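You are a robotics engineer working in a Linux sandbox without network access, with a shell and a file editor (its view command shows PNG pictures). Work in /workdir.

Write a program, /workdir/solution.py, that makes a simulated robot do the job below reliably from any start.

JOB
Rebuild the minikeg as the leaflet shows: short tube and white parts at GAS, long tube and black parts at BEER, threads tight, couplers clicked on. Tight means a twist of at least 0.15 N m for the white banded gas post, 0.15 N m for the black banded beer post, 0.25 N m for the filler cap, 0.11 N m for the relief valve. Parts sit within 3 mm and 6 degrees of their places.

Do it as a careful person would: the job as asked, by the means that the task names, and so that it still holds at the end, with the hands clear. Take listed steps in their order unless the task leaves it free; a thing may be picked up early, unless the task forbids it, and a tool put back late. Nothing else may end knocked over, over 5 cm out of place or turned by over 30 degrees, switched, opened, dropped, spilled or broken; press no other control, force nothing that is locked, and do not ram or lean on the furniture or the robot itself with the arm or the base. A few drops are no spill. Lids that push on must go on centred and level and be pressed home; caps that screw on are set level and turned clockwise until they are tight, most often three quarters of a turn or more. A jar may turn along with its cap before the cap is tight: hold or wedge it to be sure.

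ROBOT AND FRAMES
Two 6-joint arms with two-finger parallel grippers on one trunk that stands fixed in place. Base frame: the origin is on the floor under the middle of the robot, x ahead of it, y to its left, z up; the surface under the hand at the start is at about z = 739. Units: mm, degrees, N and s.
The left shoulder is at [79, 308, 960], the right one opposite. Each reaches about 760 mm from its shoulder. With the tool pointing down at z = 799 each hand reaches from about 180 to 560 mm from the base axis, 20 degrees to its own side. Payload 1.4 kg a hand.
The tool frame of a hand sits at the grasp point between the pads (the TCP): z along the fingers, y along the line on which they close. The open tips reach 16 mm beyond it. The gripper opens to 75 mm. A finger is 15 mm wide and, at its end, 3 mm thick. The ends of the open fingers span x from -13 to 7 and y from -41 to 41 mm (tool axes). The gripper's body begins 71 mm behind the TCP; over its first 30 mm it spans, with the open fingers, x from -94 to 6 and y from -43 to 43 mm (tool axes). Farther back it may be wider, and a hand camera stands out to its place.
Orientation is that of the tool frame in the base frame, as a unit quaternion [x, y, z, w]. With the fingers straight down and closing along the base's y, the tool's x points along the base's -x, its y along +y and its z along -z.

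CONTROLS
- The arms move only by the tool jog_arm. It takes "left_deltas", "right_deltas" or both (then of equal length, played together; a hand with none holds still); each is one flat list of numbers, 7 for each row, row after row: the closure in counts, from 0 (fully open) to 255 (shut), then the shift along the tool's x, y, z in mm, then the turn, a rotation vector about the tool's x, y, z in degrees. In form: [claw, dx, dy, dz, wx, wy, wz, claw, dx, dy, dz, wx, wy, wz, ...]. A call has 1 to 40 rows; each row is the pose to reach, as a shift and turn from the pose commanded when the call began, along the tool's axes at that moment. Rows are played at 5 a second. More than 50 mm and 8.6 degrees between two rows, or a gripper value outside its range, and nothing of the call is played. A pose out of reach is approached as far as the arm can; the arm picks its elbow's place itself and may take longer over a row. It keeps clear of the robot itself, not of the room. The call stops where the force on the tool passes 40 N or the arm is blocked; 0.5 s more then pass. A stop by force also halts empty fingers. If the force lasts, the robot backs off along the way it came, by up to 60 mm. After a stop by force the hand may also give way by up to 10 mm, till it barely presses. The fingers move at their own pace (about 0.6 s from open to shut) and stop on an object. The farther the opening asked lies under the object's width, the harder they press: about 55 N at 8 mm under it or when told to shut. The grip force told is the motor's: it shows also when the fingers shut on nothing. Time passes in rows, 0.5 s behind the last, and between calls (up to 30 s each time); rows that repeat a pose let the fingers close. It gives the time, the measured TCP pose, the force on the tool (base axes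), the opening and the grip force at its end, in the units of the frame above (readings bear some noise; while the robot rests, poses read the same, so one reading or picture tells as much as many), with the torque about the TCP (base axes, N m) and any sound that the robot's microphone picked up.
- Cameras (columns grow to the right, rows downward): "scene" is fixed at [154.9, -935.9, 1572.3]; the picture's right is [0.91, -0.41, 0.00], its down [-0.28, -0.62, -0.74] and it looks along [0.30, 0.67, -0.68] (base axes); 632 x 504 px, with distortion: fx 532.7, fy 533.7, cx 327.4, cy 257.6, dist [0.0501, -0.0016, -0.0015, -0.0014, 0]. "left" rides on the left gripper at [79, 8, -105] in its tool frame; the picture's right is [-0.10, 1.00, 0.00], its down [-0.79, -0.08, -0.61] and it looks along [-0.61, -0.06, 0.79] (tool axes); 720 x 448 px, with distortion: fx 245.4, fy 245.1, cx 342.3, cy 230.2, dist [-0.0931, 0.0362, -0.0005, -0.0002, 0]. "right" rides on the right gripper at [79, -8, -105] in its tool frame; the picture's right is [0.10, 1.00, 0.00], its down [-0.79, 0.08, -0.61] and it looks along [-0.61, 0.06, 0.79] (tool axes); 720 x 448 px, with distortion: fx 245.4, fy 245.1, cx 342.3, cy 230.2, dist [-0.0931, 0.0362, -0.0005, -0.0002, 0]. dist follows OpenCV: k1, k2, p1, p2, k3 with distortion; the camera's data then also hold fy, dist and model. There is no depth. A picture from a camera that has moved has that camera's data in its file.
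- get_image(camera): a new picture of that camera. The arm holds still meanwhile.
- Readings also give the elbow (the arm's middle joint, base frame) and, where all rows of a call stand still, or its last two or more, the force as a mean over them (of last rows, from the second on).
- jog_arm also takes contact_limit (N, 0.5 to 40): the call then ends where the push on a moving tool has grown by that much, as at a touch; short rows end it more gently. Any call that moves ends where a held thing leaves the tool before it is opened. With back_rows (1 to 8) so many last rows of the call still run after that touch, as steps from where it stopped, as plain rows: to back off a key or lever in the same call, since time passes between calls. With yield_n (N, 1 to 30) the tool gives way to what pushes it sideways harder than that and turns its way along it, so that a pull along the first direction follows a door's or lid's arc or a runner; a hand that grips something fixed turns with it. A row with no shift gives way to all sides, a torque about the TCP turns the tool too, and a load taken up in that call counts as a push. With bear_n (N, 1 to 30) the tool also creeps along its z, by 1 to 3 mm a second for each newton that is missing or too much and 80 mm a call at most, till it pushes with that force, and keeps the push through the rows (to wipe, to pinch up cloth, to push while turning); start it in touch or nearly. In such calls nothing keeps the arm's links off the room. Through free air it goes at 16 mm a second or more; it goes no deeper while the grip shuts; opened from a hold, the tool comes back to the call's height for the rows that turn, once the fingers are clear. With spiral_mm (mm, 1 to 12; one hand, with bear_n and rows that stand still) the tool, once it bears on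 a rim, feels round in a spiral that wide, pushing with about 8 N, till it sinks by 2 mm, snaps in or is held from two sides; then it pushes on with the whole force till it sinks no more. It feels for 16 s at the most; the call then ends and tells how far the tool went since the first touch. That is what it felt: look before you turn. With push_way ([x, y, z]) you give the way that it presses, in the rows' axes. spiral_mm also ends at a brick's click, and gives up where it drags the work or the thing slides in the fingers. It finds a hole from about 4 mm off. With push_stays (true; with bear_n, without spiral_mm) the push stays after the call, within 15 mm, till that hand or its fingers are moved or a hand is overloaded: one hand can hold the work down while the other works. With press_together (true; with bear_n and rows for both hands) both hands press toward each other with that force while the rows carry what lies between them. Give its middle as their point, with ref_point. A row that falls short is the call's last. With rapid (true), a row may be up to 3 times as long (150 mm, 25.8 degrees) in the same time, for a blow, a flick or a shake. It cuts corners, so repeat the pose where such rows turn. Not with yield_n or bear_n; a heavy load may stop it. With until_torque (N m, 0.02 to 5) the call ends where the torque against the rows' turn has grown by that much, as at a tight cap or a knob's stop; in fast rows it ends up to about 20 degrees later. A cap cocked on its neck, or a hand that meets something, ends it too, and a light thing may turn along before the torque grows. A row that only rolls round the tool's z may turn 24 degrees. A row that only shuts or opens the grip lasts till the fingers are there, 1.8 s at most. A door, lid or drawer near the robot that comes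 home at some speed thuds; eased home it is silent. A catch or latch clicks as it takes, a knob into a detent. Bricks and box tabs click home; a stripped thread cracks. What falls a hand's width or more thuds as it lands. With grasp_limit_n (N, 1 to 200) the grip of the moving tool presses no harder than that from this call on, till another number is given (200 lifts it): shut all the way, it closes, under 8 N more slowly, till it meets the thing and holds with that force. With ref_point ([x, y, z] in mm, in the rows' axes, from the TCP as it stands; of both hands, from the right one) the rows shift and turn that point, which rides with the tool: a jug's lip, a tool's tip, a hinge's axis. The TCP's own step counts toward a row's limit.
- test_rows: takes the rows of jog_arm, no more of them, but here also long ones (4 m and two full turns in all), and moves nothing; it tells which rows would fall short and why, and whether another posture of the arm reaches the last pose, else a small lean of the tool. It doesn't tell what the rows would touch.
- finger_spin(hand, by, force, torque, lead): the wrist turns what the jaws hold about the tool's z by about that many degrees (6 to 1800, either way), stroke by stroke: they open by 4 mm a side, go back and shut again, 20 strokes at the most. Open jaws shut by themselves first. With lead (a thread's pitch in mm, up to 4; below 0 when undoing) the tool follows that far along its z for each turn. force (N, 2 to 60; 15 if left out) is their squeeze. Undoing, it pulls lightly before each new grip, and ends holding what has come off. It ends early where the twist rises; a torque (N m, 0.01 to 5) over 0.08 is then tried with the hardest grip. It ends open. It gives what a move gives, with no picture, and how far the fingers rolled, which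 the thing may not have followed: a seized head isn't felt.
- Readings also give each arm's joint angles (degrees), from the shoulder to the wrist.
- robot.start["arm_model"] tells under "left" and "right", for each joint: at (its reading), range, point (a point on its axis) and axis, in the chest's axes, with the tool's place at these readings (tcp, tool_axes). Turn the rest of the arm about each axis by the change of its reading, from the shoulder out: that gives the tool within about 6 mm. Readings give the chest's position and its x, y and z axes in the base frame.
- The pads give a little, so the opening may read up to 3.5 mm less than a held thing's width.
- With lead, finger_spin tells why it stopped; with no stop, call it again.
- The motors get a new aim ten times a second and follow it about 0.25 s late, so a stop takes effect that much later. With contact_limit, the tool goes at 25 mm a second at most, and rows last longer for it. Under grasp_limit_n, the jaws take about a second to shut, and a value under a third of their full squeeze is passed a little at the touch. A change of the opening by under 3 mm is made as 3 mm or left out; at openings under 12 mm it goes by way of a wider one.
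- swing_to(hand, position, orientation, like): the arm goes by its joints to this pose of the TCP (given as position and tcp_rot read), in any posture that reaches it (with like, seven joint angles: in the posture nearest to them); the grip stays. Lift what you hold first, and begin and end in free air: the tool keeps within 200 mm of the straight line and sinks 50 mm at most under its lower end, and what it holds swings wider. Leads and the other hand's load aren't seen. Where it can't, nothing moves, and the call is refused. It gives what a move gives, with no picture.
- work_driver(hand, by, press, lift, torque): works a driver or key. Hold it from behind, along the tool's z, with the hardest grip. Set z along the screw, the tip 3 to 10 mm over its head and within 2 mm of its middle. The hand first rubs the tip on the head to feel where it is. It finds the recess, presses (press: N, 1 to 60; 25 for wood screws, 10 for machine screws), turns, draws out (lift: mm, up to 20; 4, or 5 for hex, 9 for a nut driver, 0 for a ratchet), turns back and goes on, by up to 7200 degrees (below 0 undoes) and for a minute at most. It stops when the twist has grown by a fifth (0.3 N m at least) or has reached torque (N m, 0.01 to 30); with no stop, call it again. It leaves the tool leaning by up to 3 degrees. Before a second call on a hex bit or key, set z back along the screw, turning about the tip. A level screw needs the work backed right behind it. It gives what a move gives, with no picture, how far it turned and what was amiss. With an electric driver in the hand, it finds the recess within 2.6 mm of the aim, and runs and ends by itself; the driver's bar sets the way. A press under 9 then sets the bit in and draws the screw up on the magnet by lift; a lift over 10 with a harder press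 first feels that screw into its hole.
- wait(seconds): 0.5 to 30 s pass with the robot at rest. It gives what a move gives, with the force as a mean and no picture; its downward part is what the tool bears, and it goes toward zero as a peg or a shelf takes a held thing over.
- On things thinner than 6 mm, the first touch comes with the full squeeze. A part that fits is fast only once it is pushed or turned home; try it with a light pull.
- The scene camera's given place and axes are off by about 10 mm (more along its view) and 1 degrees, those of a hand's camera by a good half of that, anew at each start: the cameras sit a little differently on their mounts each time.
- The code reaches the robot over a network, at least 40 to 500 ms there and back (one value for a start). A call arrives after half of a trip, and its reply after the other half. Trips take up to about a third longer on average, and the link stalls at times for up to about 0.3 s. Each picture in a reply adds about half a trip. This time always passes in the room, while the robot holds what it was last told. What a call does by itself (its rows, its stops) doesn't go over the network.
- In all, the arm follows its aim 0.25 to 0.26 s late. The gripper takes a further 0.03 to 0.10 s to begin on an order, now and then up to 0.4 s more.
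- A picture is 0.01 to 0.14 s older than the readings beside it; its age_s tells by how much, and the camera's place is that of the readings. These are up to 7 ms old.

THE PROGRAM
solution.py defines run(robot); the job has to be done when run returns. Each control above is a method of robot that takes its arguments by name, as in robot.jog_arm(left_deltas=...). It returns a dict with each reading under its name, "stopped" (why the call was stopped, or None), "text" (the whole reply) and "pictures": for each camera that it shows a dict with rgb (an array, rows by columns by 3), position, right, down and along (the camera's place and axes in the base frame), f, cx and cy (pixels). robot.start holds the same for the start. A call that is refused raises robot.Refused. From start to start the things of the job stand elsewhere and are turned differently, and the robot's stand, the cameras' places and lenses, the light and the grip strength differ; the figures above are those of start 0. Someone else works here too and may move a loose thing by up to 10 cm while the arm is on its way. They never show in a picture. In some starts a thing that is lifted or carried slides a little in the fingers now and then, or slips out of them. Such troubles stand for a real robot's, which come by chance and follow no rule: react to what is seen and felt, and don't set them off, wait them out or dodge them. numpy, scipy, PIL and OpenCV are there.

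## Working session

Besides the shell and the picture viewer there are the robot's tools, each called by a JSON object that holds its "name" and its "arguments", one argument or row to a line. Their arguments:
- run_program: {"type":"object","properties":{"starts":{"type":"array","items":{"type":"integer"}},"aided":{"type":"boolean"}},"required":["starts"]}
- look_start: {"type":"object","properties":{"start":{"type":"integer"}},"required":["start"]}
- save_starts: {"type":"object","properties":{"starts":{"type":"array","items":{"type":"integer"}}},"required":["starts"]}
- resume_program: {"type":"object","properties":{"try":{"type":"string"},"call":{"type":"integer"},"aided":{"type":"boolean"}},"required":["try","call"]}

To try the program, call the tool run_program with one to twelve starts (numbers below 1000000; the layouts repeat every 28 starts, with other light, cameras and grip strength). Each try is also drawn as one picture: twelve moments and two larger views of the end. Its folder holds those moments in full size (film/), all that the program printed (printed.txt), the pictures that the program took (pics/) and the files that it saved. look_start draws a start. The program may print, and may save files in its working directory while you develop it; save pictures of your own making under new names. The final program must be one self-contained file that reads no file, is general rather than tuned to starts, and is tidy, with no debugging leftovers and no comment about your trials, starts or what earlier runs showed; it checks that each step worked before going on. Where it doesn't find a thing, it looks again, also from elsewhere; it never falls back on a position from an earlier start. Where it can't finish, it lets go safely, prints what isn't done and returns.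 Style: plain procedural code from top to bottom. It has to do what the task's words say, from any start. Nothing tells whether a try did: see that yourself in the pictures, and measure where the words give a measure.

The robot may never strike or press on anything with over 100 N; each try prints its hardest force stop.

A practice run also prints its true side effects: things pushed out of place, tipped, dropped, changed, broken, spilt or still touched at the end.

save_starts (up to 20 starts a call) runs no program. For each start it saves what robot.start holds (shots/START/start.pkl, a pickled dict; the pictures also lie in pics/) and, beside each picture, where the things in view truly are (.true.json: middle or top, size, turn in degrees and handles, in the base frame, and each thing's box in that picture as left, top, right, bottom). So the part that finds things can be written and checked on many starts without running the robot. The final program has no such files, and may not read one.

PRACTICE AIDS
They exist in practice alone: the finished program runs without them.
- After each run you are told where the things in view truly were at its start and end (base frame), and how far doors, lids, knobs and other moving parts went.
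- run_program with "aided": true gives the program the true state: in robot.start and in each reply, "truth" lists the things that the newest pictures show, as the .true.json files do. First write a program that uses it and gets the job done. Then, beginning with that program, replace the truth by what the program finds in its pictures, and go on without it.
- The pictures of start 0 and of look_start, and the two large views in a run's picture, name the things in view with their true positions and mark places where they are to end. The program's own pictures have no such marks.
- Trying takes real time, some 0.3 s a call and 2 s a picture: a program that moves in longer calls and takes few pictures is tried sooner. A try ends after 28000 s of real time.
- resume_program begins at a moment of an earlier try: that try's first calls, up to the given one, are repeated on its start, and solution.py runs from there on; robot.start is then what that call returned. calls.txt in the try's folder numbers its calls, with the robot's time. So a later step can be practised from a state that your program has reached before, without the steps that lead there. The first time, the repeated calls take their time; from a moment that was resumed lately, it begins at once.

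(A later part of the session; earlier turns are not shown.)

```bash
cd /workdir && cat src/50_motion.py src/60_survey.py
```

```text
# ---------------------------------------------------------------- keeping clear of things

class Trouble(Exception):
    """A step didn't go as planned."""


robot_link = dict(robot=None, readings=None)
arms = {hand: dict(q=None, play=np.zeros(6), aim=None, sure=True, claw=0, held=None) for hand in HANDS}
# Things to keep clear of, by name: a pose and half sizes, (radius, height) of a cylinder or (x, y, z) of a box.
PLATFORM = (shift((30, 0, 830)), (130, 480, 30))
obstacles = {"platform": PLATFORM, "trunk": (shift((-60, 0, 1200)), (110, 400)),
             "bench": (shift((500, 0, 650)), (900, 1500, 100)),
             "unseen": (shift((500, 0, 790)), (900, 1500, 100)), "far unseen": (shift((900, 0, 900)), (300, 1500, 600))}


def surface_points(piece, spacing):
    hull = ConvexHull(piece)
    weights = np.array([(a, b, 24 - a - b) for a in range(25) for b in range(25 - a)]) / 24
    points = np.vstack([piece[hull.vertices]] + [weights @ piece[face] for face in hull.simplices])
    first = np.unique(np.floor(points / spacing), axis=0, return_index=True)[1]
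    return np.vstack([piece[hull.vertices], points[first]])


HAND_POINTS = np.vstack([np.c_[points, np.full(len(points), side)] for side, piece in HAND_PIECES
                         for points in [surface_points(piece, 6 if piece[:, 2].max() > 0 else 16)]])


def tool(hand):
    return tool_at(hand, arms[hand]["q"] + arms[hand]["play"])


def gap(hand):
    return robot_link["readings"][hand + "_gripper_width"]


def bench_z():
    return keg["pose"][2, 3] - LID_HEIGHT


def arm_balls(hand, q):
    """Rows of middle and radius that cover an arm as far as its wrist."""
    _, points, axes = chain(hand, q)
    middles = np.vstack([np.linspace(points[1], points[2], 7)[1:], np.linspace(points[2], points[3], 7), points[4], points[4] - 55 * axes[4]])
    return np.c_[middles, np.r_[np.full(6, 45), np.full(7, 58), 42, 42]]


def hand_points(T, opening):
    return apply(T, HAND_POINTS[:, :3] + np.outer(HAND_POINTS[:, 3], Y * opening / 2))


def distance_to(obstacle, points):
    T, half = obstacle
    local = np.abs((points - T[:3, 3]) @ T[:3, :3])
    excess = (local if len(half) == 3 else np.c_[np.hypot(local[:, 0], local[:, 1]), local[:, 2]]) - half
    return norm(np.maximum(excess, 0)) + np.minimum(excess.max(1), 0)


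def surroundings(hand, ignore=(), other_arm=True):
    """All that the hand has to keep clear of."""
    things = [obstacle for name, obstacle in obstacles.items() if name not in ignore]
    things += [(shift(ARM_BASE[side] - 20 * Z), (55, 55)) for side in HANDS if side != hand]
    if keg["pose"] is not None:
        things += [(T @ shift(Z * (low + high + 3) / 2), (radius, (high + 3 - low) / 2)) for T, radius, low, high in keg_cylinders(keg["pose"])]
    return things + arm_shapes(OTHER[hand], arms[OTHER[hand]]["q"]) if other_arm else things


def arm_shapes(hand, q):
    T, held = tool_at(hand, q), arms[hand]["held"]
    shapes = [(shift(ball[:3]), (ball[3], ball[3])) for ball in arm_balls(hand, q)]
    for side, piece in HAND_PIECES:
        shapes.append((T @ shift((piece.max(0) + piece.min(0) + Y * side * gap(hand)) / 2), np.ptp(piece, axis=0) / 2))
    return shapes + ([bounds(held["kind"], T @ held["grip"])] if held else [])


def clearance(hand, q, things, opening, load=None):
    """The least distance of the arm, the hand and a load's balls from the things."""
    T, arm = tool_at(hand, q), arm_balls(hand, q)
    groups = [np.c_[hand_points(T, opening), np.zeros(len(HAND_POINTS))], arm[3:]]
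    if load is not None:
        groups.append(np.c_[apply(T, load[:, :3]), load[:, 3]])
    own = np.vstack([arm[:5], np.r_[ARM_BASE[hand] - 20 * Z, 65]])
    least = min(60.0, (norm(groups[0][::4, None, :3] - own[:, :3]) - own[:, 3]).min())
    if groups[0][:, 0].min() < 240:
        least = min(least, distance_to(PLATFORM, hand_points(forward(hand, q), opening)).min() - 5)
    middles, sizes = np.array([T[:3, 3] for T, _ in things]), np.array([sum(h * h for h in half) ** 0.5 for _, half in things])
    for balls in groups:
        middle = balls[:, :3].mean(0)
        far = norm(middles - middle) - sizes - (norm(balls[:, :3] - middle) + balls[:, 3]).max()
        for k in np.argsort(far):
            if far[k] < least:
                least = min(least, (distance_to(things[k], balls[:, :3]) - balls[:, 3]).min())
    return least


def plan_way(hand, goal):
    """Corner points in joint space of a free way to the goal."""
    start, held = arms[hand]["q"], arms[hand]["held"]
    things, load = surroundings(hand), balls_of(held["kind"], held["grip"]) if held else None
    ends = [(forward(hand, q)[:3, 3], clearance(hand, q, things, gap(hand), load) - 2) for q in (start, goal)]

    def room(q):
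        place, least = forward(hand, q)[:3, 3], clearance(hand, q, things, gap(hand), load)
        return max(least, 4) if least > min([25.0] + [first + 0.15 * max(norm(place - end) - 15, 0) for end, first in ends]) else 0

    def free(a, b):
        length, share = np.abs(b - a) @ [9, 9, 7, 4, 3, 2] + 1, 0.0
        while share < 1:
            step = room(a + share * (b - a))
            if not step:
                return False
            share += step / length
        return True

    def lifted(q):
        T = shift(Z * RANDOM.uniform(0, 90)) @ tool_at(hand, q) @ shift(-Z * max(0, RANDOM.uniform(-60, 60)))
        return [via for via in [joints_for(hand, T, 3)] if via is not None and RANDOM.random() < 0.7]

    for boldness in np.r_[0, np.linspace(0.01, 1.5, 500)]:
        way = [start, goal]
        if boldness:
            first, last = [start] + lifted(start), lifted(goal) + [goal]
            shares = np.sort(RANDOM.beta(0.7, 0.7, RANDOM.integers(3)))[:, None]
            lifts = RANDOM.uniform(0, 30, (len(shares), 2)) @ [[0, -1, 0, 0.7, 0, 0], [0, 0, -1, 0.7, 0, 0]]
            vias = first[-1] + shares * (last[0] - first[-1]) + boldness ** 0.5 * lifts + boldness ** 2 * RANDOM.normal(0, [8, 6, 12, 15, 15, 15], lifts.shape)
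            way = first + list(np.clip(vias, JOINT_MIN + 5, JOINT_MAX - 5)) + last
        legs = list(zip(way, way[1:]))
        if all(room(a + share * (b - a)) for share in (0.5, 1, 0.2, 0.8) for a, b in legs) and all(free(a, b) for a, b in legs):
            return way
    raise Trouble("no free way for the %s arm" % hand)


# ---------------------------------------------------------------- moving

# How far each joint trails its aim through friction, and how far the link trails the motor, in degrees.
FRICTION = np.array([0.22, 0.65, 0.6, 0.48, 0.42, 0.35])
PLAY = np.array([0.14, 0.06, 0.0, 0.0, 0.06, 0.04])


def take_readings(readings):
    robot_link["readings"] = readings
    for hand, arm in arms.items():
        q = read_joints(hand, readings)
        if arm["q"] is None:
            arm["aim"] = q
        else:
            arm["play"] = np.clip(arm["play"] - 0.5 * (q - arm["q"]), -PLAY, PLAY)
        arm["q"] = q
    return readings


def call(control, **arguments):
    robot = robot_link["robot"]
    try:
        return take_readings(getattr(robot, control)(**arguments))
    except robot.Refused as refusal:
        raise Trouble("refused: %s" % refusal)


def look(name):
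    picture = robot_link["robot"].get_image(camera=name)["pictures"][name]
    view = make_view(name, picture, {hand: arms[hand]["q"] + arms[hand]["play"] for hand in HANDS}, {hand: gap(hand) for hand in HANDS})
    view["cylinders"] = [] if keg["pose"] is None else keg_cylinders(keg["pose"])
    return view


def lose_aim(hand):
    """The robot has changed the arm's aim by itself; it lies near where the arm is."""
    arms[hand].update(aim=arms[hand]["q"], sure=False)


def send(hand, aims, **options):
    """Plays joint aims as rows, with more rows put between those that lie too far apart."""
    arm = arms[hand]
    rows, last = [], arm["aim"]
    limits = np.array([48, 8.3]) * (3 if options.get("rapid") else 1)
    for aim in aims:
        step = to_step(inverse(forward(hand, last)) @ forward(hand, aim))
        rows += list(np.linspace(last, aim, int(max(norm(step.reshape(2, 3)) / limits)) + 2)[1:])
        last = aim
    for first in range(0, len(rows), 40):
        back = inverse(forward(hand, arm["aim"]))
        deltas = np.ravel([np.r_[arm["claw"], to_step(back @ forward(hand, q))] for q in rows[first:first + 40]])
        reply = call("jog_arm", **{hand + "_deltas": deltas.tolist()}, **options)
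        arm["aim"] = rows[first:first + 40][-1]
        if "out of reach" in reply["text"]:
            reply["stopped"] = "out of reach"
        if reply["stopped"] or "bear_n" in options:
            lose_aim(hand)
            break
    return reply


def follow(hand, path, free=True, **options):
    """Leads the joints along a path, aiming ahead of each by its friction."""
    arm = arms[hand]
    lead, aims = arm["aim"] - arm["q"], []
    for before, q in zip([arm["q"]] + list(path), path):
        pace = np.tanh(np.abs(q - before) / 0.12)
        lead = (1 - pace) * 0.7 * lead + pace * np.sign(q - before) * FRICTION
        aims.append(q + lead)
    reply = send(hand, aims + aims[-1:], **options)
    if free and not reply["stopped"]:
        surprise = arm["q"] + lead - arm["aim"]
        arm["aim"] = arm["aim"] + surprise - np.clip((0.8 if arm["sure"] else 0.3) * surprise, -1.5 * FRICTION, 1.5 * FRICTION)
        arm["sure"] = True
    return reply


def eased(count):
    """Shares of a way, in steps of at most 1 / count, that begin and end slowly."""
    n = int(np.ceil(count + 1.5))
    steps = np.minimum(1, np.minimum(np.arange(1, n + 1) / 2, np.arange(n, 0, -1) / 3))
    return np.cumsum(steps) / steps.sum()


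def travel(hand, goal):
    """Takes the arm through free air to these joint angles."""
    for _ in range(3):
        way = plan_way(hand, goal)
        fine = np.vstack([np.linspace(a, b, 12) for a, b in zip(way, way[1:])])
        poses = [forward(hand, q) for q in fine]
        steps = np.array([norm(to_step(inverse(a) @ b).reshape(2, 3)) for a, b in zip(poses, poses[1:])])
        rows = np.r_[0, np.cumsum((steps / ([40, 12] if arms[hand]["held"] else [55, 18])).max(1))]
        path = np.array([np.interp(eased(rows[-1]) * rows[-1], rows, joint) for joint in fine.T]).T
        reply = follow(hand, path, rapid=True)
        if reply["stopped"]:
            raise Trouble("stopped on the way: %s" % reply["stopped"])
        if np.abs(arms[hand]["q"] - goal).max() < 4:
            return
    raise Trouble("the %s arm doesn't get there" % hand)


def straight(hand, A, B, speed=60.0, margin=2.0):
    """Joint angles row by row along the straight way between two tool poses, or None."""
    step = to_step(inverse(A) @ B)
    path = [joints_for(hand, A @ from_step(step * share), margin) for share in eased(max(norm(step[:3]) * 5 / speed, norm(step[3:]) / 7))]
    return None if any(q is None for q in path) else path


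def glide(hand, T, speed=60.0, **options):
    """Moves the tool straight to T."""
    path = straight(hand, tool(hand), T, speed)
    if path is None:
        raise Trouble("out of reach for the %s arm" % hand)
    play = np.clip(arms[hand]["play"] - 0.5 * (path[-1] - arms[hand]["q"]), -PLAY, PLAY)
    return follow(hand, [q - play for q in path], **options)


def settle(hand, point, target, tolerance=0.5, tries=8):
    """Nudges shoulder and wrist till a point that rides with the tool is over the target."""
    arm, used = arms[hand], [1, 3, 4]
    for attempt in range(tries + 1):
        here = apply(tool(hand), point)
        miss = target - here
        if attempt == tries or norm(miss * [1, 1, 0.3]) < tolerance * (1 + 0.1 * attempt):
            return norm(miss[:2])
        _, points, axes = chain(hand, arm["q"])
        J = np.radians(np.cross(axes, here - points)).T[:, used] * [[1], [1], [0.3]]
        change = np.zeros(6)
        change[used] = np.linalg.solve(J.T @ J + np.diag([1.5, 0.2, 0.2]), J.T @ (miss * [1, 1, 0.3]))
        lead = arm["aim"] - arm["q"]
        ahead = np.sign(change) * np.maximum(np.sign(change) * lead, 0.55 * FRICTION)
        aim = arm["q"] + np.where(np.abs(change) > 0.06, ahead + 0.8 * change, 0.7 * lead)
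        send(hand, [aim, aim])


def set_jaws(hand, opening, **options):
    arms[hand]["claw"] = float(np.clip(255 * (1 - opening / 75), 0, 255))
    return send(hand, [arms[hand]["aim"]], **options)


def aimed(yaw, tilt=0.0, lean=0.0):
    """A tool attitude: straight down with the camera looking toward yaw, then fingers swung that way by tilt and aside by lean."""
    return rz(yaw) @ ry(180 - tilt) @ rx(lean)


def park(hand):
    goal = solve(hand, pose(aimed(-50 * MIRROR[hand], 10), (230, -470 * MIRROR[hand], 1000)))
    if np.abs(arms[hand]["q"] - goal).max() > 4:
        travel(hand, goal)


# ---------------------------------------------------------------- looking round

NOMINAL_BENCH = 739.0
first_views = {}


def viewpoints(hand, target, distances, count, tilts=(-25, 45), room=30, aside=25, more_things=()):
    """Free postures from which the hand's camera shows the target clear of its own fingers."""
    things, found = surroundings(hand) + list(more_things), []
    for _ in range(100 * count):
        R = aimed(heading(target - ARM_BASE[hand]) + RANDOM.uniform(-110, 110), RANDOM.uniform(*tilts), RANDOM.uniform(-25, 25))
        sight = R @ ry(-RANDOM.uniform(10, 22)) @ rx(RANDOM.uniform(-aside, aside))[:, 2]
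        q = joints_for(hand, pose(R, target - RANDOM.uniform(*distances) * sight - R @ mount(hand)[:3, 3]), 10)
        if q is not None and clearance(hand, q, things, 75) > room:
            found.append(q)
            if len(found) == count:
                break
    return found


def imagined(hand, q):
    """The view that the hand would have in that posture."""
    view = dict(first_views[hand], q={hand: q, OTHER[hand]: arms[OTHER[hand]]["q"]}, gap={side: gap(side) for side in HANDS})
    return dict(place_view(view, 3.0), cylinders=keg_cylinders(keg["pose"]))


def find_keg(views):
    """Finds the keg in these views, or else by looking from other places."""
    lid = NOMINAL_BENCH + LID_HEIGHT if keg["pose"] is None else keg["pose"][2, 3]
    for attempt in range(12):
        for view in views:
            fit = search_keg(view, lid)
            if keg_seen(fit):
                return pose(rz(heading(fit["pose"][:3, 0])), np.r_[fit["pose"][:2, 3], lid])
        hand = HANDS[attempt % 2]
        park(OTHER[hand])
        for q in viewpoints(hand, np.array([RANDOM.uniform(250, 500), RANDOM.uniform(-200, 100), lid]), (280, 380), 1):
            travel(hand, q)
        views = [look(hand), look("scene")]
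    raise Trouble("the keg isn't to be seen")


def sight_keg(view):
    """Adds what a view shows of the keg to the calibration."""
    fit = fit_keg(view, keg["pose"], [15, 15, 15, 4, 4, 4], (20, 8, 3, 2))
    if not keg_seen(fit):
        fit = fit_keg(view, search_keg(view, keg["pose"][2, 3])["pose"], [15, 15, 15, 4, 4, 4], (3, 2))
    if keg_seen(fit):
        note_keg(view, fit)
        calibrate()
    return keg_seen(fit)


def calibrate_hand(hand):
    """Looks at the keg in postures that differ as much as they can."""
    park(OTHER[hand])
    views, visited, good = [], [arms[hand]["q"]], 0
    for _ in range(14):
        choices = viewpoints(hand, keg["pose"][:3, 3], (190, 300), 40)
        visited.append(max(choices, key=lambda q: norm((q - visited) * [2, 1, 1, 1, 1.5, 0.5]).min() - 0.1 * np.abs(q - visited[-1]).max()))
        travel(hand, visited[-1])
        views.append(look(hand))
        if len(views) < 5:
            note_fingers(views[-1])
        good += sight_keg(views[-1])
        if good == 7:
            return views
    raise Trouble("the %s camera doesn't make out the keg" % hand)


def coverage(view, points):
    """How well the view shows each point of the bench, from 0 to 1."""
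    way = view["camera"][:3, 3] - points
    return visible(view, points) * np.clip((520 - norm(way)) / 200, 0, 1) * np.clip(unit(way)[:, 2] * 4 - 1.6, 0, 1)


def sweep(hand, views):
    """Adds views till this hand's half of the bench has been seen well."""
    points = corners(np.arange(180, 760, 40), -MIRROR[hand] * np.arange(-40, 560, 40) - 60, [bench_z() + 10])
    points = points[norm(points[:, :2] - keg["pose"][:2, 3]) > KEG_RADIUS + 15]
    lacking = 2.0 - sum(coverage(place_view(view), points) for view in views)
    choices = [q for point in points[RANDOM.permutation(len(points))[:120]] for q in viewpoints(hand, point, (280, 420), 1)]
    shown = np.array([coverage(imagined(hand, q), points) for q in choices])
    eyes = np.array([(tool_at(hand, q) @ mount(hand))[:3, 3] for q in choices])
    chosen = []
    while len(chosen) < 8:
        gain = (np.maximum(lacking, 0) ** 2 - np.maximum(lacking - shown, 0) ** 2).sum(1)
        if gain.max() < 6:
            break
        chosen.append(choices[gain.argmax()])
        lacking = lacking - shown[gain.argmax()]
        shown *= np.minimum(norm(eyes - eyes[gain.argmax()]) / 100, 1)[:, None]
    while chosen:
        travel(hand, chosen.pop(np.abs(np.array(chosen) - arms[hand]["q"]).max(1).argmin()))
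        views.append(look(hand))


def fit_platform(views):
    """Finds the front edges of the slab that the arms stand on."""
    T, half = obstacles["platform"]
    rows = np.vstack([line((half[0], -420, z), (half[0], 420, z), 0, 12) for z in (-half[2], half[2])])
    fit = fit_outline(views, lambda eye: rows, T, np.diag([7, 0, 2, 0, 0, 0.9]), (16, 6, 3))
    note("platform", fit["match"], fit["points"], to_step(inverse(T) @ fit["pose"]))
    obstacles["platform"] = (fit["pose"], half)


def look_round(robot):
    """Calibrates both arms against the keg and gives views of the whole bench."""
    robot_link["robot"] = robot
    take_readings(robot.start)
    for name in HANDS + ("scene",):
        first_views[name] = look(name)
    for hand in HANDS:
        note_fingers(first_views[hand])
    keg["pose"] = find_keg([first_views[name] for name in ("scene",) + HANDS])
    views = []
    for hand in HANDS:
        views += calibrate_hand(hand)
        sweep(hand, views)
    return [dict(place_view(view), cylinders=keg_cylinders(keg["pose"])) for view in views]
```

```bash
cd /workdir && cat src/70_pick.py src/80_place.py
```

```text
# ---------------------------------------------------------------- picking up

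# Where a part is held: height on the part, how far the fingertips reach below that, the width there, the squeeze in N.
GRIPS = {"short tube": (51, 7, 14, 20), "long tube": (129, 7, 14, 25), "poppet": (19, 4.5, 11, 20), "gas post": (14, 7, 25.5, 30),
         "beer post": (14, 7, 25.5, 30), "ring": (6.5, 3.5, 6, 10), "cap": (15, 8, 53.6, 30), "valve": (20, 6.5, 20.4, 25),
         "gas coupler": (25, 7, 26, 40), "beer coupler": (25, 7, 26, 40)}
RISE, SLACK = 45.0, 14.0
parts = {}


def put_down_on_map(name, kind, T):
    parts[name] = dict(kind=kind, pose=T)
    obstacles[name] = bounds(kind, T)


def upright(T):
    return bool(abs(T[2, 2]) > 0.7)


def plain(T):
    """The same place for a round part, with its y axis level."""
    return pose(rz(heading(T[:3, 2])) @ ry(angle(T[:3, 2], Z)), T[:3, 3])


def grips_on(kind, T, slant, skew=0, roll=0, edge=0, along=0, narrower=0):
    """Ways to hold a part that rests at T, with the tool at this slant to its axis; a lying part at no slant is taken by its ends.

    With a skew the closing jaws turn a lying part by that much. Roll is added to the turns round the part's axis, edge moves
    the part toward the pads' front edges, along moves the pads along the part, and narrower is taken off the jaws' opening.
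    """
    height, depth, width, _ = GRIPS[kind]
    attitudes = [aimed(0, slant)]
    if abs(slant) < 30 and not upright(T):
        height, width, attitudes, along = length_of(kind) / 2, length_of(kind), [rx(90), rx(-90)], 0
    spot, opening = apply(T, Z * (height + along)), min(75, width + SLACK + abs(skew) / 3 - abs(narrower))
    cost = abs(slant) / 25 * upright(T) + 5 * (len(attitudes) - 1) + (skew / 15) ** 2 + (abs(edge) + abs(along) + abs(narrower)) / 4
    for turn, attitude, wall in itertools.product(range(0, 360, 15), attitudes, (-24, 24) if kind == "ring" else [0]):
        part = shift(spot) @ pose(rz(skew)) @ shift(-spot) @ plain(T) @ pose(rz(turn + roll))
        R = part[:3, :3] @ attitude
        reach = min(depth, spot[2] - bench_z() - 1.5 - abs(R[2, 1]) * (opening / 2 + 3))
        if R[2, 2] < -0.4 and abs(R[2, 1]) < (0.3 if reach > 3.5 else 0.1):
            down = -unit(R[2] * [1, 0, 1])
            aside = 7.5 * np.clip(down[0] / 0.7, -1, 1)
            pad = np.array([aside + edge - 3.3, 0, 16.3]) - (max(reach, 3.5) - (7.5 - abs(aside)) * abs(down[0])) * down
            place = pose(R, spot + wall * part[:3, 1] - R @ pad)
            yield dict(tool=place, grip=inverse(place) @ part, pad=pad, width=width, opening=opening, cost=cost)


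def backed(T, distance=RISE):
    """Where the tool comes from: along its fingers near the bench, from above elsewhere."""
    return T @ shift(-Z * distance) if T[2, 3] < bench_z() + 90 else shift(Z * distance) @ T


def handiest(hand, poses, name, opening, bound=np.inf):
    """Of these tool poses the one that suits best for work and for the way there: its awkwardness and its index."""
    reachable, best = [], (bound, None)
    for index, T in enumerate(poses):
        q = joints_for(hand, T)
        above = None if q is None else joints_for(hand, backed(T))
        if above is not None:
            slack = np.minimum(np.minimum(q, above) - JOINT_MIN, JOINT_MAX - np.maximum(q, above))
            over_bench = hand_points(T, opening)[HAND_POINTS[:, 2] < -30, 2].min() - bench_z()
            if over_bench > 6:
                reachable.append((15 / over_bench + (8 / slack).sum() + 4 * abs(T[2, 1]), index, q, above))
    things = surroundings(hand, ("bench", name), False) if reachable else []
    for strain, index, q, above in sorted(reachable):
        if strain + 0.3 < best[0]:
            room = min(clearance(hand, posture, things, opening) for posture in (q, (q + above) / 2, above))
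            cost = strain + (12 / room if room > 2 else 12 - 3 * room)
            if room > -10 and cost < best[0]:
                best = (cost, index)
    return best


def holds_at(goal, grip):
    """Tool poses that hold a part at the goal."""
    poses = [plain(goal) @ pose(rz(turn)) @ inverse(grip) for turn in range(0, 360, 15)]
    return [T for T in poses if T[2, 2] < 0.2 and abs(T[2, 1]) < 0.2]


def ways_to_take(name, T, styles):
    """For each hand and style of grip, the handiest way to take the part from T; the best come first."""
    ways = []
    for style in styles:
        holds = list(grips_on(parts[name]["kind"], T, *style))
        for hand in HANDS if holds else ():
            cost, index = handiest(hand, [hold["tool"] for hold in holds], name, holds[0]["opening"])
            if index is not None:
                ways.append(dict(holds[index], cost=cost + holds[index]["cost"], hand=hand, style=style))
    return sorted(ways, key=lambda way: way["cost"])


def best_move(name, ways, goal):
    """Of these ways to take a part the best for bringing it to the goal; the cost is infinite if none will do."""
    best = dict(cost=np.inf)
    for way in ways:
        cost = way["cost"] + angle(way["grip"][:3, 2], -Z) / 25 * upright(goal)
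        if cost + 1.5 < best["cost"]:
            putting, index = handiest(way["hand"], holds_at(goal, way["grip"]), name, way["opening"], best["cost"] - cost)
            if index is not None:
                best = dict(way, cost=cost + putting, goal=goal)
    return best


def plan_move(name, start, goal):
    """The best hand and grip to take a part from start to its place on the keg."""
    if upright(start):
        styles = itertools.product((0, 15, -15, 30, -30, 40, -42, -50), [0])
    else:
        styles = itertools.product((-42, -48, -55, -62), (0, 12, -12))
    return best_move(name, ways_to_take(name, start, styles), goal)


def any_ways_to_take(name):
    """Ways to take a part however it may then sit in the hand, bred from random ones."""
    T, ways = parts[name]["pose"], []
    limits = np.array([70, 0, 8, 3, 0, 6] if upright(T) else [140, 40, 8, 5, 6, 8])
    for generation in range(12):
        styles = RANDOM.uniform(-1, 1, (120, 6)) * limits * [1, *[min(1, (generation + 1) / 3)] * 5]
        for k, way in enumerate(ways[:8] * 10):
            styles[k] = np.clip(way["style"] + RANDOM.normal(0, [5, 4, 3, 1.5, 2, 2]), -limits, limits)
        ways = sorted(ways + ways_to_take(name, T, styles), key=lambda way: way["cost"])[:12]
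        if ways and ways[0]["cost"] < 6 + generation:
            break
    return [way for way in ways if way["cost"] < 28]


def resting(kind, place, yaw, tilt):
    """The pose of a part that rests on the bench with its middle over the place."""
    T = pose(rz(yaw) @ ry(tilt), (place[0], place[1], 0)) @ shift(-Z * length_of(kind) / 2)
    c, s = cos_sin(tilt)
    T[2, 3] = bench_z() - (PROFILES[kind][:, 0] * c - PROFILES[kind][:, 1] * s).min()
    return T


def plan_detour(name, goal):
    """A move to a free place on the bench from which the part can be taken to the goal; its cost is that of the move from there."""
    kind, ways = parts[name]["kind"], any_ways_to_take(name)
    spots = corners(range(240, 520, 10), range(-420, 420, 10), [bench_z() + 10])
    room = np.min([distance_to(thing, spots) for thing in surroundings("left", ("bench", name), False)], axis=0)
    spots = spots[room > min(85, np.percentile(room, 90))]
    least, best = np.inf, dict(cost=np.inf)
    for attempt in range(60 if ways else 0):
        spot = spots[RANDOM.integers(len(spots))]
        yaw = heading(ARM_BASE[HANDS[attempt % 2]] - spot) + RANDOM.uniform(-80, 80)
        first = best_move(name, ways, resting(kind, spot, yaw, LYING_TILT.get(kind, 0)))
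        if first["cost"] + 11 < least:
            second = min(plan_move(name, first["goal"], goal)["cost"], 50)
            if first["cost"] + 2 * second < least:
                least, best = first["cost"] + 2 * second, dict(first, cost=second)
        if least - ways[0]["cost"] < 14 + attempt / 4:
            break
    return best


def fit_part(views, kind, T, spread, reaches, axes=np.eye(3)):
    """Fits a part's pose; spread gives its freedom along the axes in mm and round them in degrees."""
    centre = shift(Z * length_of(kind) / 2)
    outline = part_outline(kind)

    def centred(eye):
        return outline(apply(centre, eye)) - np.r_[centre[:3, 3], np.zeros(4)]
    moves = np.diag(spread) @ np.kron(np.eye(2), axes.T @ T[:3, :3]) * [1, 1, 1, 1, 1, 0]
    fit = fit_outline(views, centred, T @ centre, moves, reaches)
    return dict(fit, pose=fit["pose"] @ inverse(centre))


def move_to(hand, T):
    q = joints_for(hand, T, 3)
    if q is None:
        raise Trouble("out of reach for the %s arm" % hand)
    travel(hand, q)


def rest_poses(kind, T):
    """The poses that a part may have settled into about T."""
    if upright(T) or "post" not in kind:
        return [T]
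    return [resting(kind, middle_of(kind, T), heading(T[:3, 2]), tilt) for tilt in (90, 100)]


def close_views(hand, above, opening):
    """Two views of the place under this tool pose, where the hand ends."""
    things, views = surroundings(hand), []
    sides = [joints_for(hand, shift(Z * up) @ above @ shift(Y * side)) for side in (80, -80, 45, -45) for up in (20, 60, 100)]
    set_jaws(hand, 75)
    for q in [q for q in sides if q is not None and clearance(hand, q, things, 75) > 15][:1]:
        travel(hand, q)
        views.append(look(hand))
    set_jaws(hand, np.clip(75 + 2 * (clearance(hand, joints_for(hand, above, 0), things, 75) - 8), opening, 75))
    move_to(hand, above)
    return views + [look(hand)]


def pick_up(name, plan):
    hand, kind = plan["hand"], parts[name]["kind"]
    park(OTHER[hand])
    views = close_views(hand, backed(plan["tool"]), plan["opening"])
    fits = [fit_part(views, kind, T, [3, 3, 2, 1, 1, 4], (12, 4, 2)) for T in rest_poses(kind, parts[name]["pose"]) * 2]
    fit = max(fits, key=lambda fit: fit["match"])
    note("pick fit", name, fit["match"], fit["points"], fit["moved"], np.array([f["match"] for f in fits]))
    put_down_on_map(name, kind, fit["pose"])
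    hold = max(grips_on(kind, fit["pose"], *plan["style"]), key=lambda hold: np.trace(hold["tool"][:3, :3].T @ plan["tool"][:3, :3]))
    T = hold["tool"]
    set_jaws(hand, hold["opening"])
    glide(hand, backed(T, 25))
    glide(hand, T, 25)
    settle(hand, hold["pad"], apply(T, hold["pad"]), 1.0, 4)
    note("at grasp", to_step(inverse(T) @ tool(hand)))
    set_jaws(hand, 0, grasp_limit_n=GRIPS[kind][3])
    note("width", gap(hand), robot_link["readings"][hand + "_grip_force"])
    slip = inverse(tool(hand)) @ T
    arms[hand]["held"] = dict(hold, name=name, kind=kind, grip=shift(-Y * apply(slip, hold["pad"])) @ slip @ hold["grip"])
    del obstacles[name]
    reply = glide(hand, backed(T), 50)
    note("lifted", gap(hand), reply["stopped"])


def let_go(hand):
    """Slackens the grip so that the part can seat itself, opens and backs off."""
    send(hand, [arms[hand]["aim"]], grasp_limit_n=2)
    set_jaws(hand, arms[hand]["held"]["width"] + SLACK)
    arms[hand]["held"] = None
    glide(hand, backed(tool(hand)))


def hold_for(hand, goal):
    held = arms[hand]["held"]
    poses = holds_at(goal, held["grip"])
    index = handiest(hand, poses, held["name"], held["width"] + SLACK, 15)[1]
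    if index is None:
        raise Trouble("the %s can't be brought to its place in this grip" % held["name"])
    return poses[index]


def set_down(hand, goal):
    held = arms[hand]["held"]
    T = hold_for(hand, goal)
    move_to(hand, backed(T))
    glide(hand, shift(Z * 5) @ T)
    glide(hand, shift(-Z * 1.5) @ T, 15)
    put_down_on_map(held["name"], held["kind"], goal)
    let_go(hand)

# ---------------------------------------------------------------- lining up over the keg

def on_keg(place, height):
    return keg["pose"] @ shift(place + Z * height)


def held_pose(hand):
    return tool(hand) @ arms[hand]["held"]["grip"]


def cylinders_of(kind, T):
    rows = PROFILES[kind]
    return [(T, max(a[1], b[1]), a[0], b[0]) for a, b in zip(rows, rows[1:]) if b[0] > a[0]]


def anchored(view, screens=()):
    """The view with its camera put where the keg in its own picture says it is."""
    fit = fit_keg(view, keg["pose"], [1.5, 1.5, 1.5, 0.3, 0.3, 0.5], (6, 2, 1.5), screens)
    return dict(view, camera=keg["pose"] @ inverse(fit["pose"]) @ view["camera"])


def sharpness(view, rows, way):
    """How well the visible ones of these outline rows tell a shift along the way."""
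    seen = visible(view, rows[:, :3])
    rows = rows[seen]
    uv = pixels(view, rows[:, :3])
    along, moved = unit(pixels(view, rows[:, :3] + rows[:, 3:6]) - uv), pixels(view, rows[:, :3] + way) - uv
    return 0.01 + np.tanh(np.abs(along[:, 0] * moved[:, 1] - along[:, 1] * moved[:, 0]) / 2).sum() * seen.mean()


def watch(hand, kind, T, postures):
    """Takes the hand to where its camera sees of a part over the keg what the other hand's camera can't tell.

    It stays clear of the postures that the other arm is going to take.
    """
    target = apply(T, Z * 8)
    depth = unit(((tool(OTHER[hand]) @ mount(OTHER[hand]))[:3, 3] - target) * [1, 1, 0.4])
    outline = part_outline(kind)

    def blur(q):
        view = imagined(hand, q)
        eye = view["camera"][:3, 3]
        rows = outline(apply(inverse(T), eye))
        lid = moved_rows(keg["pose"], keg_outline(apply(inverse(keg["pose"]), eye))[::3])
        flat = max(0.0, 0.4 - unit(eye - target)[2])
        return (1 + 4 * flat) * (1 / sharpness(view, moved_rows(T, rows[rows[:, 2] < 60]), depth) + 0.5 / sharpness(view, lid, depth))
    things = [shape for q in postures if q is not None for shape in arm_shapes(OTHER[hand], q)]
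    choices = viewpoints(hand, target, (90, 260), 100, (0, 65), 24, 45, things)
    if not choices:
        raise Trouble("no place to watch from")
    travel(hand, min(choices, key=blur))


def measure_held(hand):
    """Finds with both cameras how the part sits in the hand; it may have slid or swung between the pads."""
    held, T = arms[hand]["held"], tool(hand)
    kind = held["kind"]
    views = [anchored(look(side), cylinders_of(kind, held_pose(hand))) for side in HANDS]
    swing = 0.15 if kind == "poppet" else 1.0
    spread = [2.5, 1, 2.5, 1.5 * swing, 4 * swing, 1.5 * swing]
    fits = [(fit_part(views, kind, T @ pose(ry(turn)) @ held["grip"], spread, (12, 4, 2), T[:3, :3]), turn) for turn in (0, 0, -10, 10, -20, 20)]
    fit = max(fits, key=lambda entry: entry[0]["match"] - 0.01 / swing * (entry[1] != 0))[0]
    note("held fit", fit["match"], fit["points"], to_step(inverse(T) @ fit["pose"] @ inverse(held["grip"])), np.array([f["match"] for f, _ in fits]))
    held["grip"] = inverse(T) @ fit["pose"]
    return fit["pose"]


def holding_at(hand, goal):
    """The tool pose nearest to the present one that has the held part at the goal."""
    part = held_pose(hand)
    return pose(turn_onto(part[:3, 2], goal[:3, 2]) @ part[:3, :3], goal[:3, 3]) @ inverse(arms[hand]["held"]["grip"])


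def line_up(hand, place, top, mouth, seat):
    """Brings the held part's lower end past the top of what is fitted to just over the mouth that it has to enter."""
    held = arms[hand]["held"]
    T = hold_for(hand, on_keg(place, mouth))
    move_to(hand, shift(Z * (top - mouth + 30)) @ T)
    glide(hand, shift(Z * (top - mouth + 12)) @ T)
    watch(OTHER[hand], held["kind"], held_pose(hand), [joints_for(hand, shift(Z * (seat - mouth + up)) @ T, 0) for up in (0, RISE)])
    measure_held(hand)
    goal = on_keg(place, mouth + 3)
    if top > mouth:
        glide(hand, holding_at(hand, on_keg(place, top + 4)), 30)
    glide(hand, holding_at(hand, goal), 30)
    note("settle", settle(hand, held["grip"][:3, 3], goal[:3, 3], 0.8))
    measure_held(hand)
    note("settle", settle(hand, held["grip"][:3, 3], goal[:3, 3], 0.4))


def lower(hand, place, height, speed=15.0, square=True):
    """Takes the held part down to this height, and gives how far short of it the part stays."""
    goal = on_keg(place, height)
    glide(hand, holding_at(hand, goal) if square else shift(goal[:3, 3] - held_pose(hand)[:3, 3]) @ tool(hand), speed, free=False)
    return held_pose(hand)[2, 3] - goal[2, 3]


# ---------------------------------------------------------------- screwing

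def widest_stroke(kind, T):
    """The hand and the tool poses for the longest clockwise stroke on a part that stands at T."""
    best = (0, None, None)
    for hand, slant in itertools.product(HANDS, (10, 20, 30, 40)):
        things = surroundings(hand, other_arm=False)
        poses = [hold["tool"] for hold in grips_on(kind, T, slant)][::-1]
        joints = [joints_for(hand, place, 7) for place in poses]
        free = [q is not None and joints_for(hand, shift(Z * RISE) @ place) is not None and clearance(hand, q, things, GRIPS[kind][2] + 14) > 3
                for q, place in zip(joints, poses)]
        for usable, run in itertools.groupby(zip(free * 2, poses * 2), key=lambda entry: entry[0]):
            stroke = [place for _, place in run]
            if usable and len(stroke) - slant / 5 + 6 > best[0]:
                best = (len(stroke) - slant / 5 + 6, hand, stroke)
    if best[1] is None:
        raise Trouble("no room to turn the %s" % kind)
    return best[1:]


def turned_about(spot, degrees, T):
    return shift(spot) @ pose(rz(degrees)) @ shift(-spot) @ T


def screw_down(kind, T, twist, expected):
    """Turns the part stroke by stroke till it resists with well over this twist; tells whether it came to that."""
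    hand, stroke = widest_stroke(kind, T)
    height, _, width, _ = GRIPS[kind]
    spot, span = apply(T, Z * height), 15 * (len(stroke) - 1)

    def path(first, last, step):
        return [joints_for(hand, turned_about(spot, -first - (last - first) * share, stroke[0]), 0) for share in eased(abs(last - first) / step)]
    note("stroke", hand, len(stroke), angle(stroke[0][:3, 2], -Z))
    park(OTHER[hand])
    set_jaws(hand, width + SLACK)
    move_to(hand, shift(Z * RISE) @ stroke[0])
    glide(hand, stroke[0])
    turned, resisted, tight = 0.0, False, False
    for _ in range(30):
        settle(hand, apply(inverse(stroke[0]), spot), spot, 1.0, 2)
        set_jaws(hand, 0, grasp_limit_n=200)
        if abs(gap(hand) - width) > 4:
            raise Trouble("the fingers miss the %s" % kind)
        done = 0
        while (resisted or turned > expected) and done < 30 and not tight:
            reply = follow(hand, path(done, done + 5, 12), free=False)
            done, tight = done + 5, reply[hand + "_torque"][2] > 1.3 * twist + 0.09
            note("  test", done, reply[hand + "_torque"], reply[hand + "_force"], arms[hand]["aim"][5] - arms[hand]["q"][5], sounds(reply))
        if not tight:
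            reply = follow(hand, path(done, span, 8), free=False, until_torque=twist + 0.05)
            resisted = bool(reply["stopped"])
        done = (heading(stroke[0][:3, 1]) - heading(tool(hand)[:3, 1]) + 20) % 360 - 20
        turned += done
        note("turned", turned, gap(hand), reply[hand + "_force"], reply[hand + "_torque"], resisted, sounds(reply))
        set_jaws(hand, width + SLACK)
        peek(hand, kind)
        if tight:
            break
        follow(hand, path(done, 0, 20), rapid=True)
    glide(hand, shift(Z * RISE) @ tool(hand))
    return tight
```

```bash
cd /workdir && cat dev/harness.py dev/m5.py dev/mk.sh dev/d1.py dev/off.py dev/ed.py
```

```text
# ================= dev harness
import pickle, time, os, traceback, copy
np.set_printoptions(precision=2, suppress=True, linewidth=170)
LOG = dict(views=[], calls=[], notes=[], n=0)
class Proxy:
    def __init__(s, robot): s.r = robot; s.start = robot.start; s.Refused = robot.Refused
    def __getattr__(s, name):
        def f(**kw):
            LOG['n'] += 1
            r = getattr(s.r, name)(**kw)
            if r.get('truth'): LOG['truth'] = r['truth']
            LOG['calls'].append(dict(n=LOG['n'], name=name, kw={k: (v if 'deltas' not in k else len(v) // 7) for k, v in kw.items()}, r={k: v for k, v in r.items() if k != 'pictures'}, aim={h: arms[h]['aim'] for h in HANDS}))
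            return r
        return f
_look = look
def look(name):
    v = _look(name)
    v['n'] = LOG['n']; v['truth'] = LOG.get('truth')
    LOG['views'].append(dict({k: x for k, x in v.items() if k not in ('rgb', 'hulls')}, errors=copy.deepcopy(errors), keg=copy.deepcopy(keg), held={h: copy.deepcopy(arms[h]['held']) for h in HANDS}))
    return v
def note(*a):
    t = '%4d %6.1f ' % (LOG['n'], robot_link['readings']['clock']) + ' '.join(('%.2f' % x) if isinstance(x, float) else str(x) for x in a)
    open('notes.txt', 'a').write(t + '\n')
STATE = ('errors', 'keg', 'sightings', 'arms', 'obstacles', 'parts', 'progress', 'first_views')
def checkpoint(tag):
    st = {k: globals()[k] for k in STATE if k in globals()}
    st['first_views'] = {k: dict(v, rgb=np.zeros(v['rgb'].shape[:2] + (0,))) for k, v in first_views.items()}
    pickle.dump((LOG['n'], st), open('ck_%s.pkl' % tag, 'wb')); note('CHECKPOINT', tag)
    pickle.dump(LOG, open('log.pkl', 'wb'))
def restore(path, robot=None):
    n, st = pickle.load(open(path, 'rb'))
    for k, v in st.items():
        g = globals()[k]; g.clear(); (g.update if isinstance(g, dict) else g.extend)(v)
    LOG['n'] = n
    if robot is not None:
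        robot_link['robot'] = robot
        robot_link['readings'] = [c['r'] for c in pickle.load(open(os.path.dirname(path) + '/log.pkl', 'rb'))['calls'] if c['n'] <= n and 'clock' in c['r']][-1]
def run(robot):
    t0 = time.process_time(); t1 = time.time()
    try:
        main(Proxy(robot))
    except Exception:
        print(traceback.format_exc()[-1500:])
    checkpoint('end')
    print('cpu %.0f real %.0f calls %d' % (time.process_time() - t0, time.time() - t1, LOG['n']))
KIND={'short gas tube':'short tube','long beer tube':'long tube','poppet valve':'poppet','white banded gas post':'gas post','black banded beer post':'beer post','sealing ring':'ring','filler cap':'cap','relief valve':'valve','gas coupler':'gas coupler','beer coupler':'beer coupler'}
def truth_frame(th):
    k=[t for t in th if t['name']=='minikeg'][0]
    return inverse(pose(rz(k['yaw']),np.array(k['centre'])+[0,0,LID_HEIGHT-76]))
def map_from_truth(views):
    th={}
    for c in LOG['calls']:
        for t in c['r'].get('truth') or []: th[t['name'],tuple(np.round(np.array(t['centre'])/8)) if 'poppet' in t['name'] else 0]=t
    th=list(th.values()); F=keg['pose']@truth_frame(th)
    for t in th:
        if t['name'] in KIND:
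            k=KIND[t['name']]; mk=lambda yaw: F@pose(rz(yaw)@ry(t['tilt']),t['centre'])@shift(-Z*length_of(k)/2)
            T=mk(t['yaw'])
            if t['tilt']>45 and k in ('valve','poppet','short tube'):
                vs=sorted(views,key=lambda v:-coverage(v,middle_of(k,T)+corners((-20,20),(-20,20),[0])).min())[:4]
                T=max([fit_part(vs,k,mk(y),[1.5,1.5,1,1,1,6],(4,2)) for y in range(0,360,15)],key=lambda f:f['match'])['pose']
            put_down_on_map(k+('2' if k in parts else ''),k,T)
        elif t['name']!='minikeg': obstacles[t['name']]=(F@pose(rz(t['yaw']),t['centre']),np.array(t['size'])/2)
    del obstacles['unseen'],obstacles['far unseen']
    obstacles['bench']=(shift((500,0,bench_z()-100)),(900,1500,100))
def tell(*kinds):
    th=LOG['truth']
    if not [t for t in th if t['name']=='minikeg']: return note('no keg in truth')
    F=truth_frame(th)
    for t in th:
        if KIND.get(t['name']) in kinds and norm(apply(F,t['centre'])[:2])<85: note('TRUTH',t['name'],apply(F,t['centre'])-Z*length_of(KIND[t['name']])/2,'tilt',t['tilt'],'yaw',t['yaw'])
        if t['name']=='minikeg' and 'keg' in kinds: note('TRUTH keg',t['centre'],t['yaw'])
def sounds(r): return [l for l in r['text'].split('\n') if not l.startswith(('left','right','chest','clock','stopped'))]
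def peek(hand,*kind): look(hand); tell(*kind)
def where(hand,place,tag=''):
    P=inverse(on_keg(place,0))@tool(hand)@arms[hand]['held']['grip']; r=robot_link['readings']
    note(tag,'tip',P[:3,3],'axis',np.degrees(P[:2,2]),'F',r[hand+'_force'],'w',gap(hand),r['stopped'],sounds(r))
def step(name,place,top,mouth,depths,release=True):
    for k in range(3):
        plan=plan_move(name,parts[name]['pose'],on_keg(place,mouth))
        if plan['cost']<12: break
        plan=plan_detour(name,on_keg(place,mouth)); note('DETOUR',name,plan['hand'],np.array(plan['style']),plan['cost'],plan['goal'][:3,3],plan['goal'][:3,2])
        pick_up(name,plan); set_down(plan['hand'],plan['goal'])
    hand=plan['hand']; kind=parts[name]['kind']
    note('PLAN',name,hand,np.array(plan['style']),plan['cost'])
    pick_up(name,plan)
    line_up(hand,place,top,mouth,mouth-depths[-1]); where(hand,place); tell(kind)
    checkpoint('lined '+name)
    for d in depths: lower(hand,place,mouth-d,15 if d<25 else 40,d>depths[0]); where(hand,place,d)
    measure_held(hand); where(hand,place); tell(kind)
    checkpoint('down '+name)
    P=held_pose(hand)
    let_go(hand); vs=[anchored(look(h),cylinders_of(kind,P)) for h in HANDS]; tell(kind)
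    f=fit_part(vs,kind,P,[1,1,4,3,3,3],(12,4,2)); P=inverse(on_keg(place,0))@f['pose']; note('REST',f['match'],P[:3,3],np.degrees(P[:2,2]))
    checkpoint('done '+name)
_fit_part=fit_part
def fit_part(views,kind,T,spread,reaches,*a,**k):
    f=_fit_part(views,kind,T,spread,reaches,*a,**k)
    LOG.setdefault('fits',[]).append(dict(n=LOG['n'],views=[(v['n'],v['camera']) for v in views],kind=kind,start=T,spread=spread,reaches=reaches,fit=f))
    return f
def rest(kind,place,z):
    P=on_keg(place,z); vs=[anchored(look(h),cylinders_of(kind,P)) for h in HANDS]
    f=fit_part(vs,kind,P,[1,1,4,1,1,1],(12,4,2)); P=inverse(on_keg(place,0))@f['pose']; note('REST',f['match'],P[:3,3],np.degrees(P[:2,2])); tell(kind,'keg'); return P[2,3]
def main(robot):
    restore('/workdir/runs/026_start8/ck_cap.pkl',robot)
    keg['fitted']=[('gas post',GAS,0),('beer post',BEER,0),('ring',NECK,0),('cap',NECK,8.5)]
    step('valve',NECK,36.5,36.5,(3,7))
    screw_down('valve',on_keg(NECK,31),0.11,1200); z=rest('valve',NECK,29)
    keg['fitted']+=[('valve',NECK,28.5)]; checkpoint('valve')
    step('gas coupler',GAS,41,41,(4,10,16,22))
#!/bin/bash
# usage: mk.sh main.py
cd /workdir; cat src/*.py dev/harness.py $1 > solution.py; python3 -m py_compile solution.py && wc -l solution.py
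exec(open('/workdir/dev/off.py').read())
def survey(s):
    L=load_run('011_start0' if s==0 else '012_start%d'%s); keg['fitted']=[]
    vs=[get_view(L,v) for v in L['views']]; th=run_truth(L); F=truth_frame(th)
    return L,vs,th,F
import glob,pickle,sys,time,json,os
sys.path.insert(0,'/workdir/dev')
for _f in sorted(glob.glob('/workdir/src/*.py')): exec(compile(open(_f).read(),_f,'exec'))
from mont import mont
np.set_printoptions(precision=2,suppress=True,linewidth=170)
def overlay(view,sets,centre=None,half=60,scale=4,gamma=1):
    im=view['rgb'][...,::-1]
    im=(255*(np.clip(im,0,255)/255)**gamma).astype(np.uint8)
    if centre is None: u0=v0=0
    else:
        c=pixels(view,centre); u0,v0=int(np.clip(c[0],0,im.shape[1]))-half,int(np.clip(c[1],0,im.shape[0]))-half
        im=cv2.copyMakeBorder(im,half,half,half,half,0)[v0+half:v0+3*half,u0+half:u0+3*half]
    im=cv2.resize(im,None,fx=scale,fy=scale,interpolation=cv2.INTER_CUBIC)
    for P,col in zip(sets,[(0,255,0),(0,0,255),(255,255,0),(255,0,255)]*9):
        for u,v in np.clip((pixels(view,P)-[u0,v0]+.5)*scale-.5,-99,9999): cv2.circle(im,(int(round(u)),int(round(v))),0 if scale<2 else 1,col,-1)
    return im[::-1,::-1].copy() if view['name']!='scene' else im
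def start_truth(s):
    th={}
    for c in ('scene','left','right'):
        for t in json.load(open(f'/workdir/shots/{s}/pics/000_{c}.true.json'))['things']: th[t['name'],tuple(t['centre'])]=t
    return list(th.values())
def load_run(d, ck='end'):
    d=d if os.path.isdir(d) else '/workdir/runs/'+d
    L=pickle.load(open(d+'/log.pkl','rb'))
    n,st=pickle.load(open(d+'/ck_%s.pkl'%ck,'rb'))
    for k,v in st.items():
        if k in globals():
            g=globals()[k]; g.clear(); (g.update if isinstance(g,dict) else g.extend)(v)
    robot_link['readings']=[c['r'] for c in L['calls'] if c['n']<=n and 'clock' in c['r']][-1]
    L['dir']=d
    fs=sorted(glob.glob(d+'/pics/*.png'),key=lambda f:int(os.path.basename(f).split('_')[0]))
    for v,f in zip(L['views'][::-1],fs[::-1]): v['file']=f; assert v['name'] in f
    return L
def get_view(L,v,replace=True):
    if isinstance(v,int): v=[x for x in L['views'] if x['n']==v][0]
    f=v['file']
    v=dict(v,rgb=cv2.imread(f)[...,::-1].astype(np.float32))
    if not replace: errors.update(v['errors']); keg.update(v['keg'])
    place_view(v)
    if keg['pose'] is not None: v['cylinders']=keg_cylinders(keg['pose'])
    return v
def run_truth(L):
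    th={}
    for c in L['calls']:
        for t in c['r'].get('truth') or []: th[t['name'],tuple(t['centre'])]=t
    return list(th.values())
def truth_frame(th):
    k=[t for t in th if t['name']=='minikeg'][0]
    return keg['pose']@inverse(pose(rz(k['yaw']),np.array(k['centre'])+[0,0,LID_HEIGHT-76]))
KIND={'short gas tube':'short tube','long beer tube':'long tube','poppet valve':'poppet','white banded gas post':'gas post','black banded beer post':'beer post','sealing ring':'ring','filler cap':'cap','relief valve':'valve','gas coupler':'gas coupler','beer coupler':'beer coupler'}
def truth_pose(t,F,yaw=None):
    R=rz(t['yaw'] if yaw is None else yaw)@ry(t['tilt'])
    return F@pose(R,t['centre'])@shift(-Z*length_of(KIND[t['name']])/2)
def note(*a): pass
def outline_pts(v,kind,T):
    P=apply(T,part_outline(kind)(apply(inverse(T),v['camera'][:3,3]))[:,:3]); return P[visible(v,P)]
def zoom(v,c,mm=30,px=320,sets=(),up=Z,gamma=1):
    """virtual camera looking at c"""
    e=v['camera'][:3,3]; f=unit(c-e); r=unit(np.cross(f,up)); d=np.cross(f,r)
    g=np.linspace(-mm,mm,px); P=c+g[None,:,None]*r+g[:,None,None]*d
    im=sample(v['rgb'],pixels(v,P),cv2.INTER_CUBIC)[...,::-1]
    im=(255*(np.clip(im,0,255)/255)**gamma).astype(np.uint8).copy()
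    for Q,col in zip(sets,[(0,255,0),(0,0,255),(255,255,0),(255,0,255)]*9):
        w=np.asarray(Q).reshape(-1,3)-e; w=w*(norm(c-e)/(w@f))[:,None]
        for a,b in np.clip((np.c_[w@r,w@d]+mm)/(2*mm)*(px-1),-9,9999): cv2.circle(im,(int(round(a)),int(round(b))),1 if px/mm>7 else 0,col,-1)
    cv2.putText(im,str(v.get('n','')),(2,12),0,.45,(0,255,255),1)
    return im
def sub(p,a,b):
    s=open(p).read(); assert a in s,(p,a); open(p,'w').write(s.replace(a,b))
def between(p,a,b,new):
    s=open(p).read(); i=s.index(a); j=s.index(b,i) if b else len(s); open(p,'w').write(s[:i]+new+s[j:])
```

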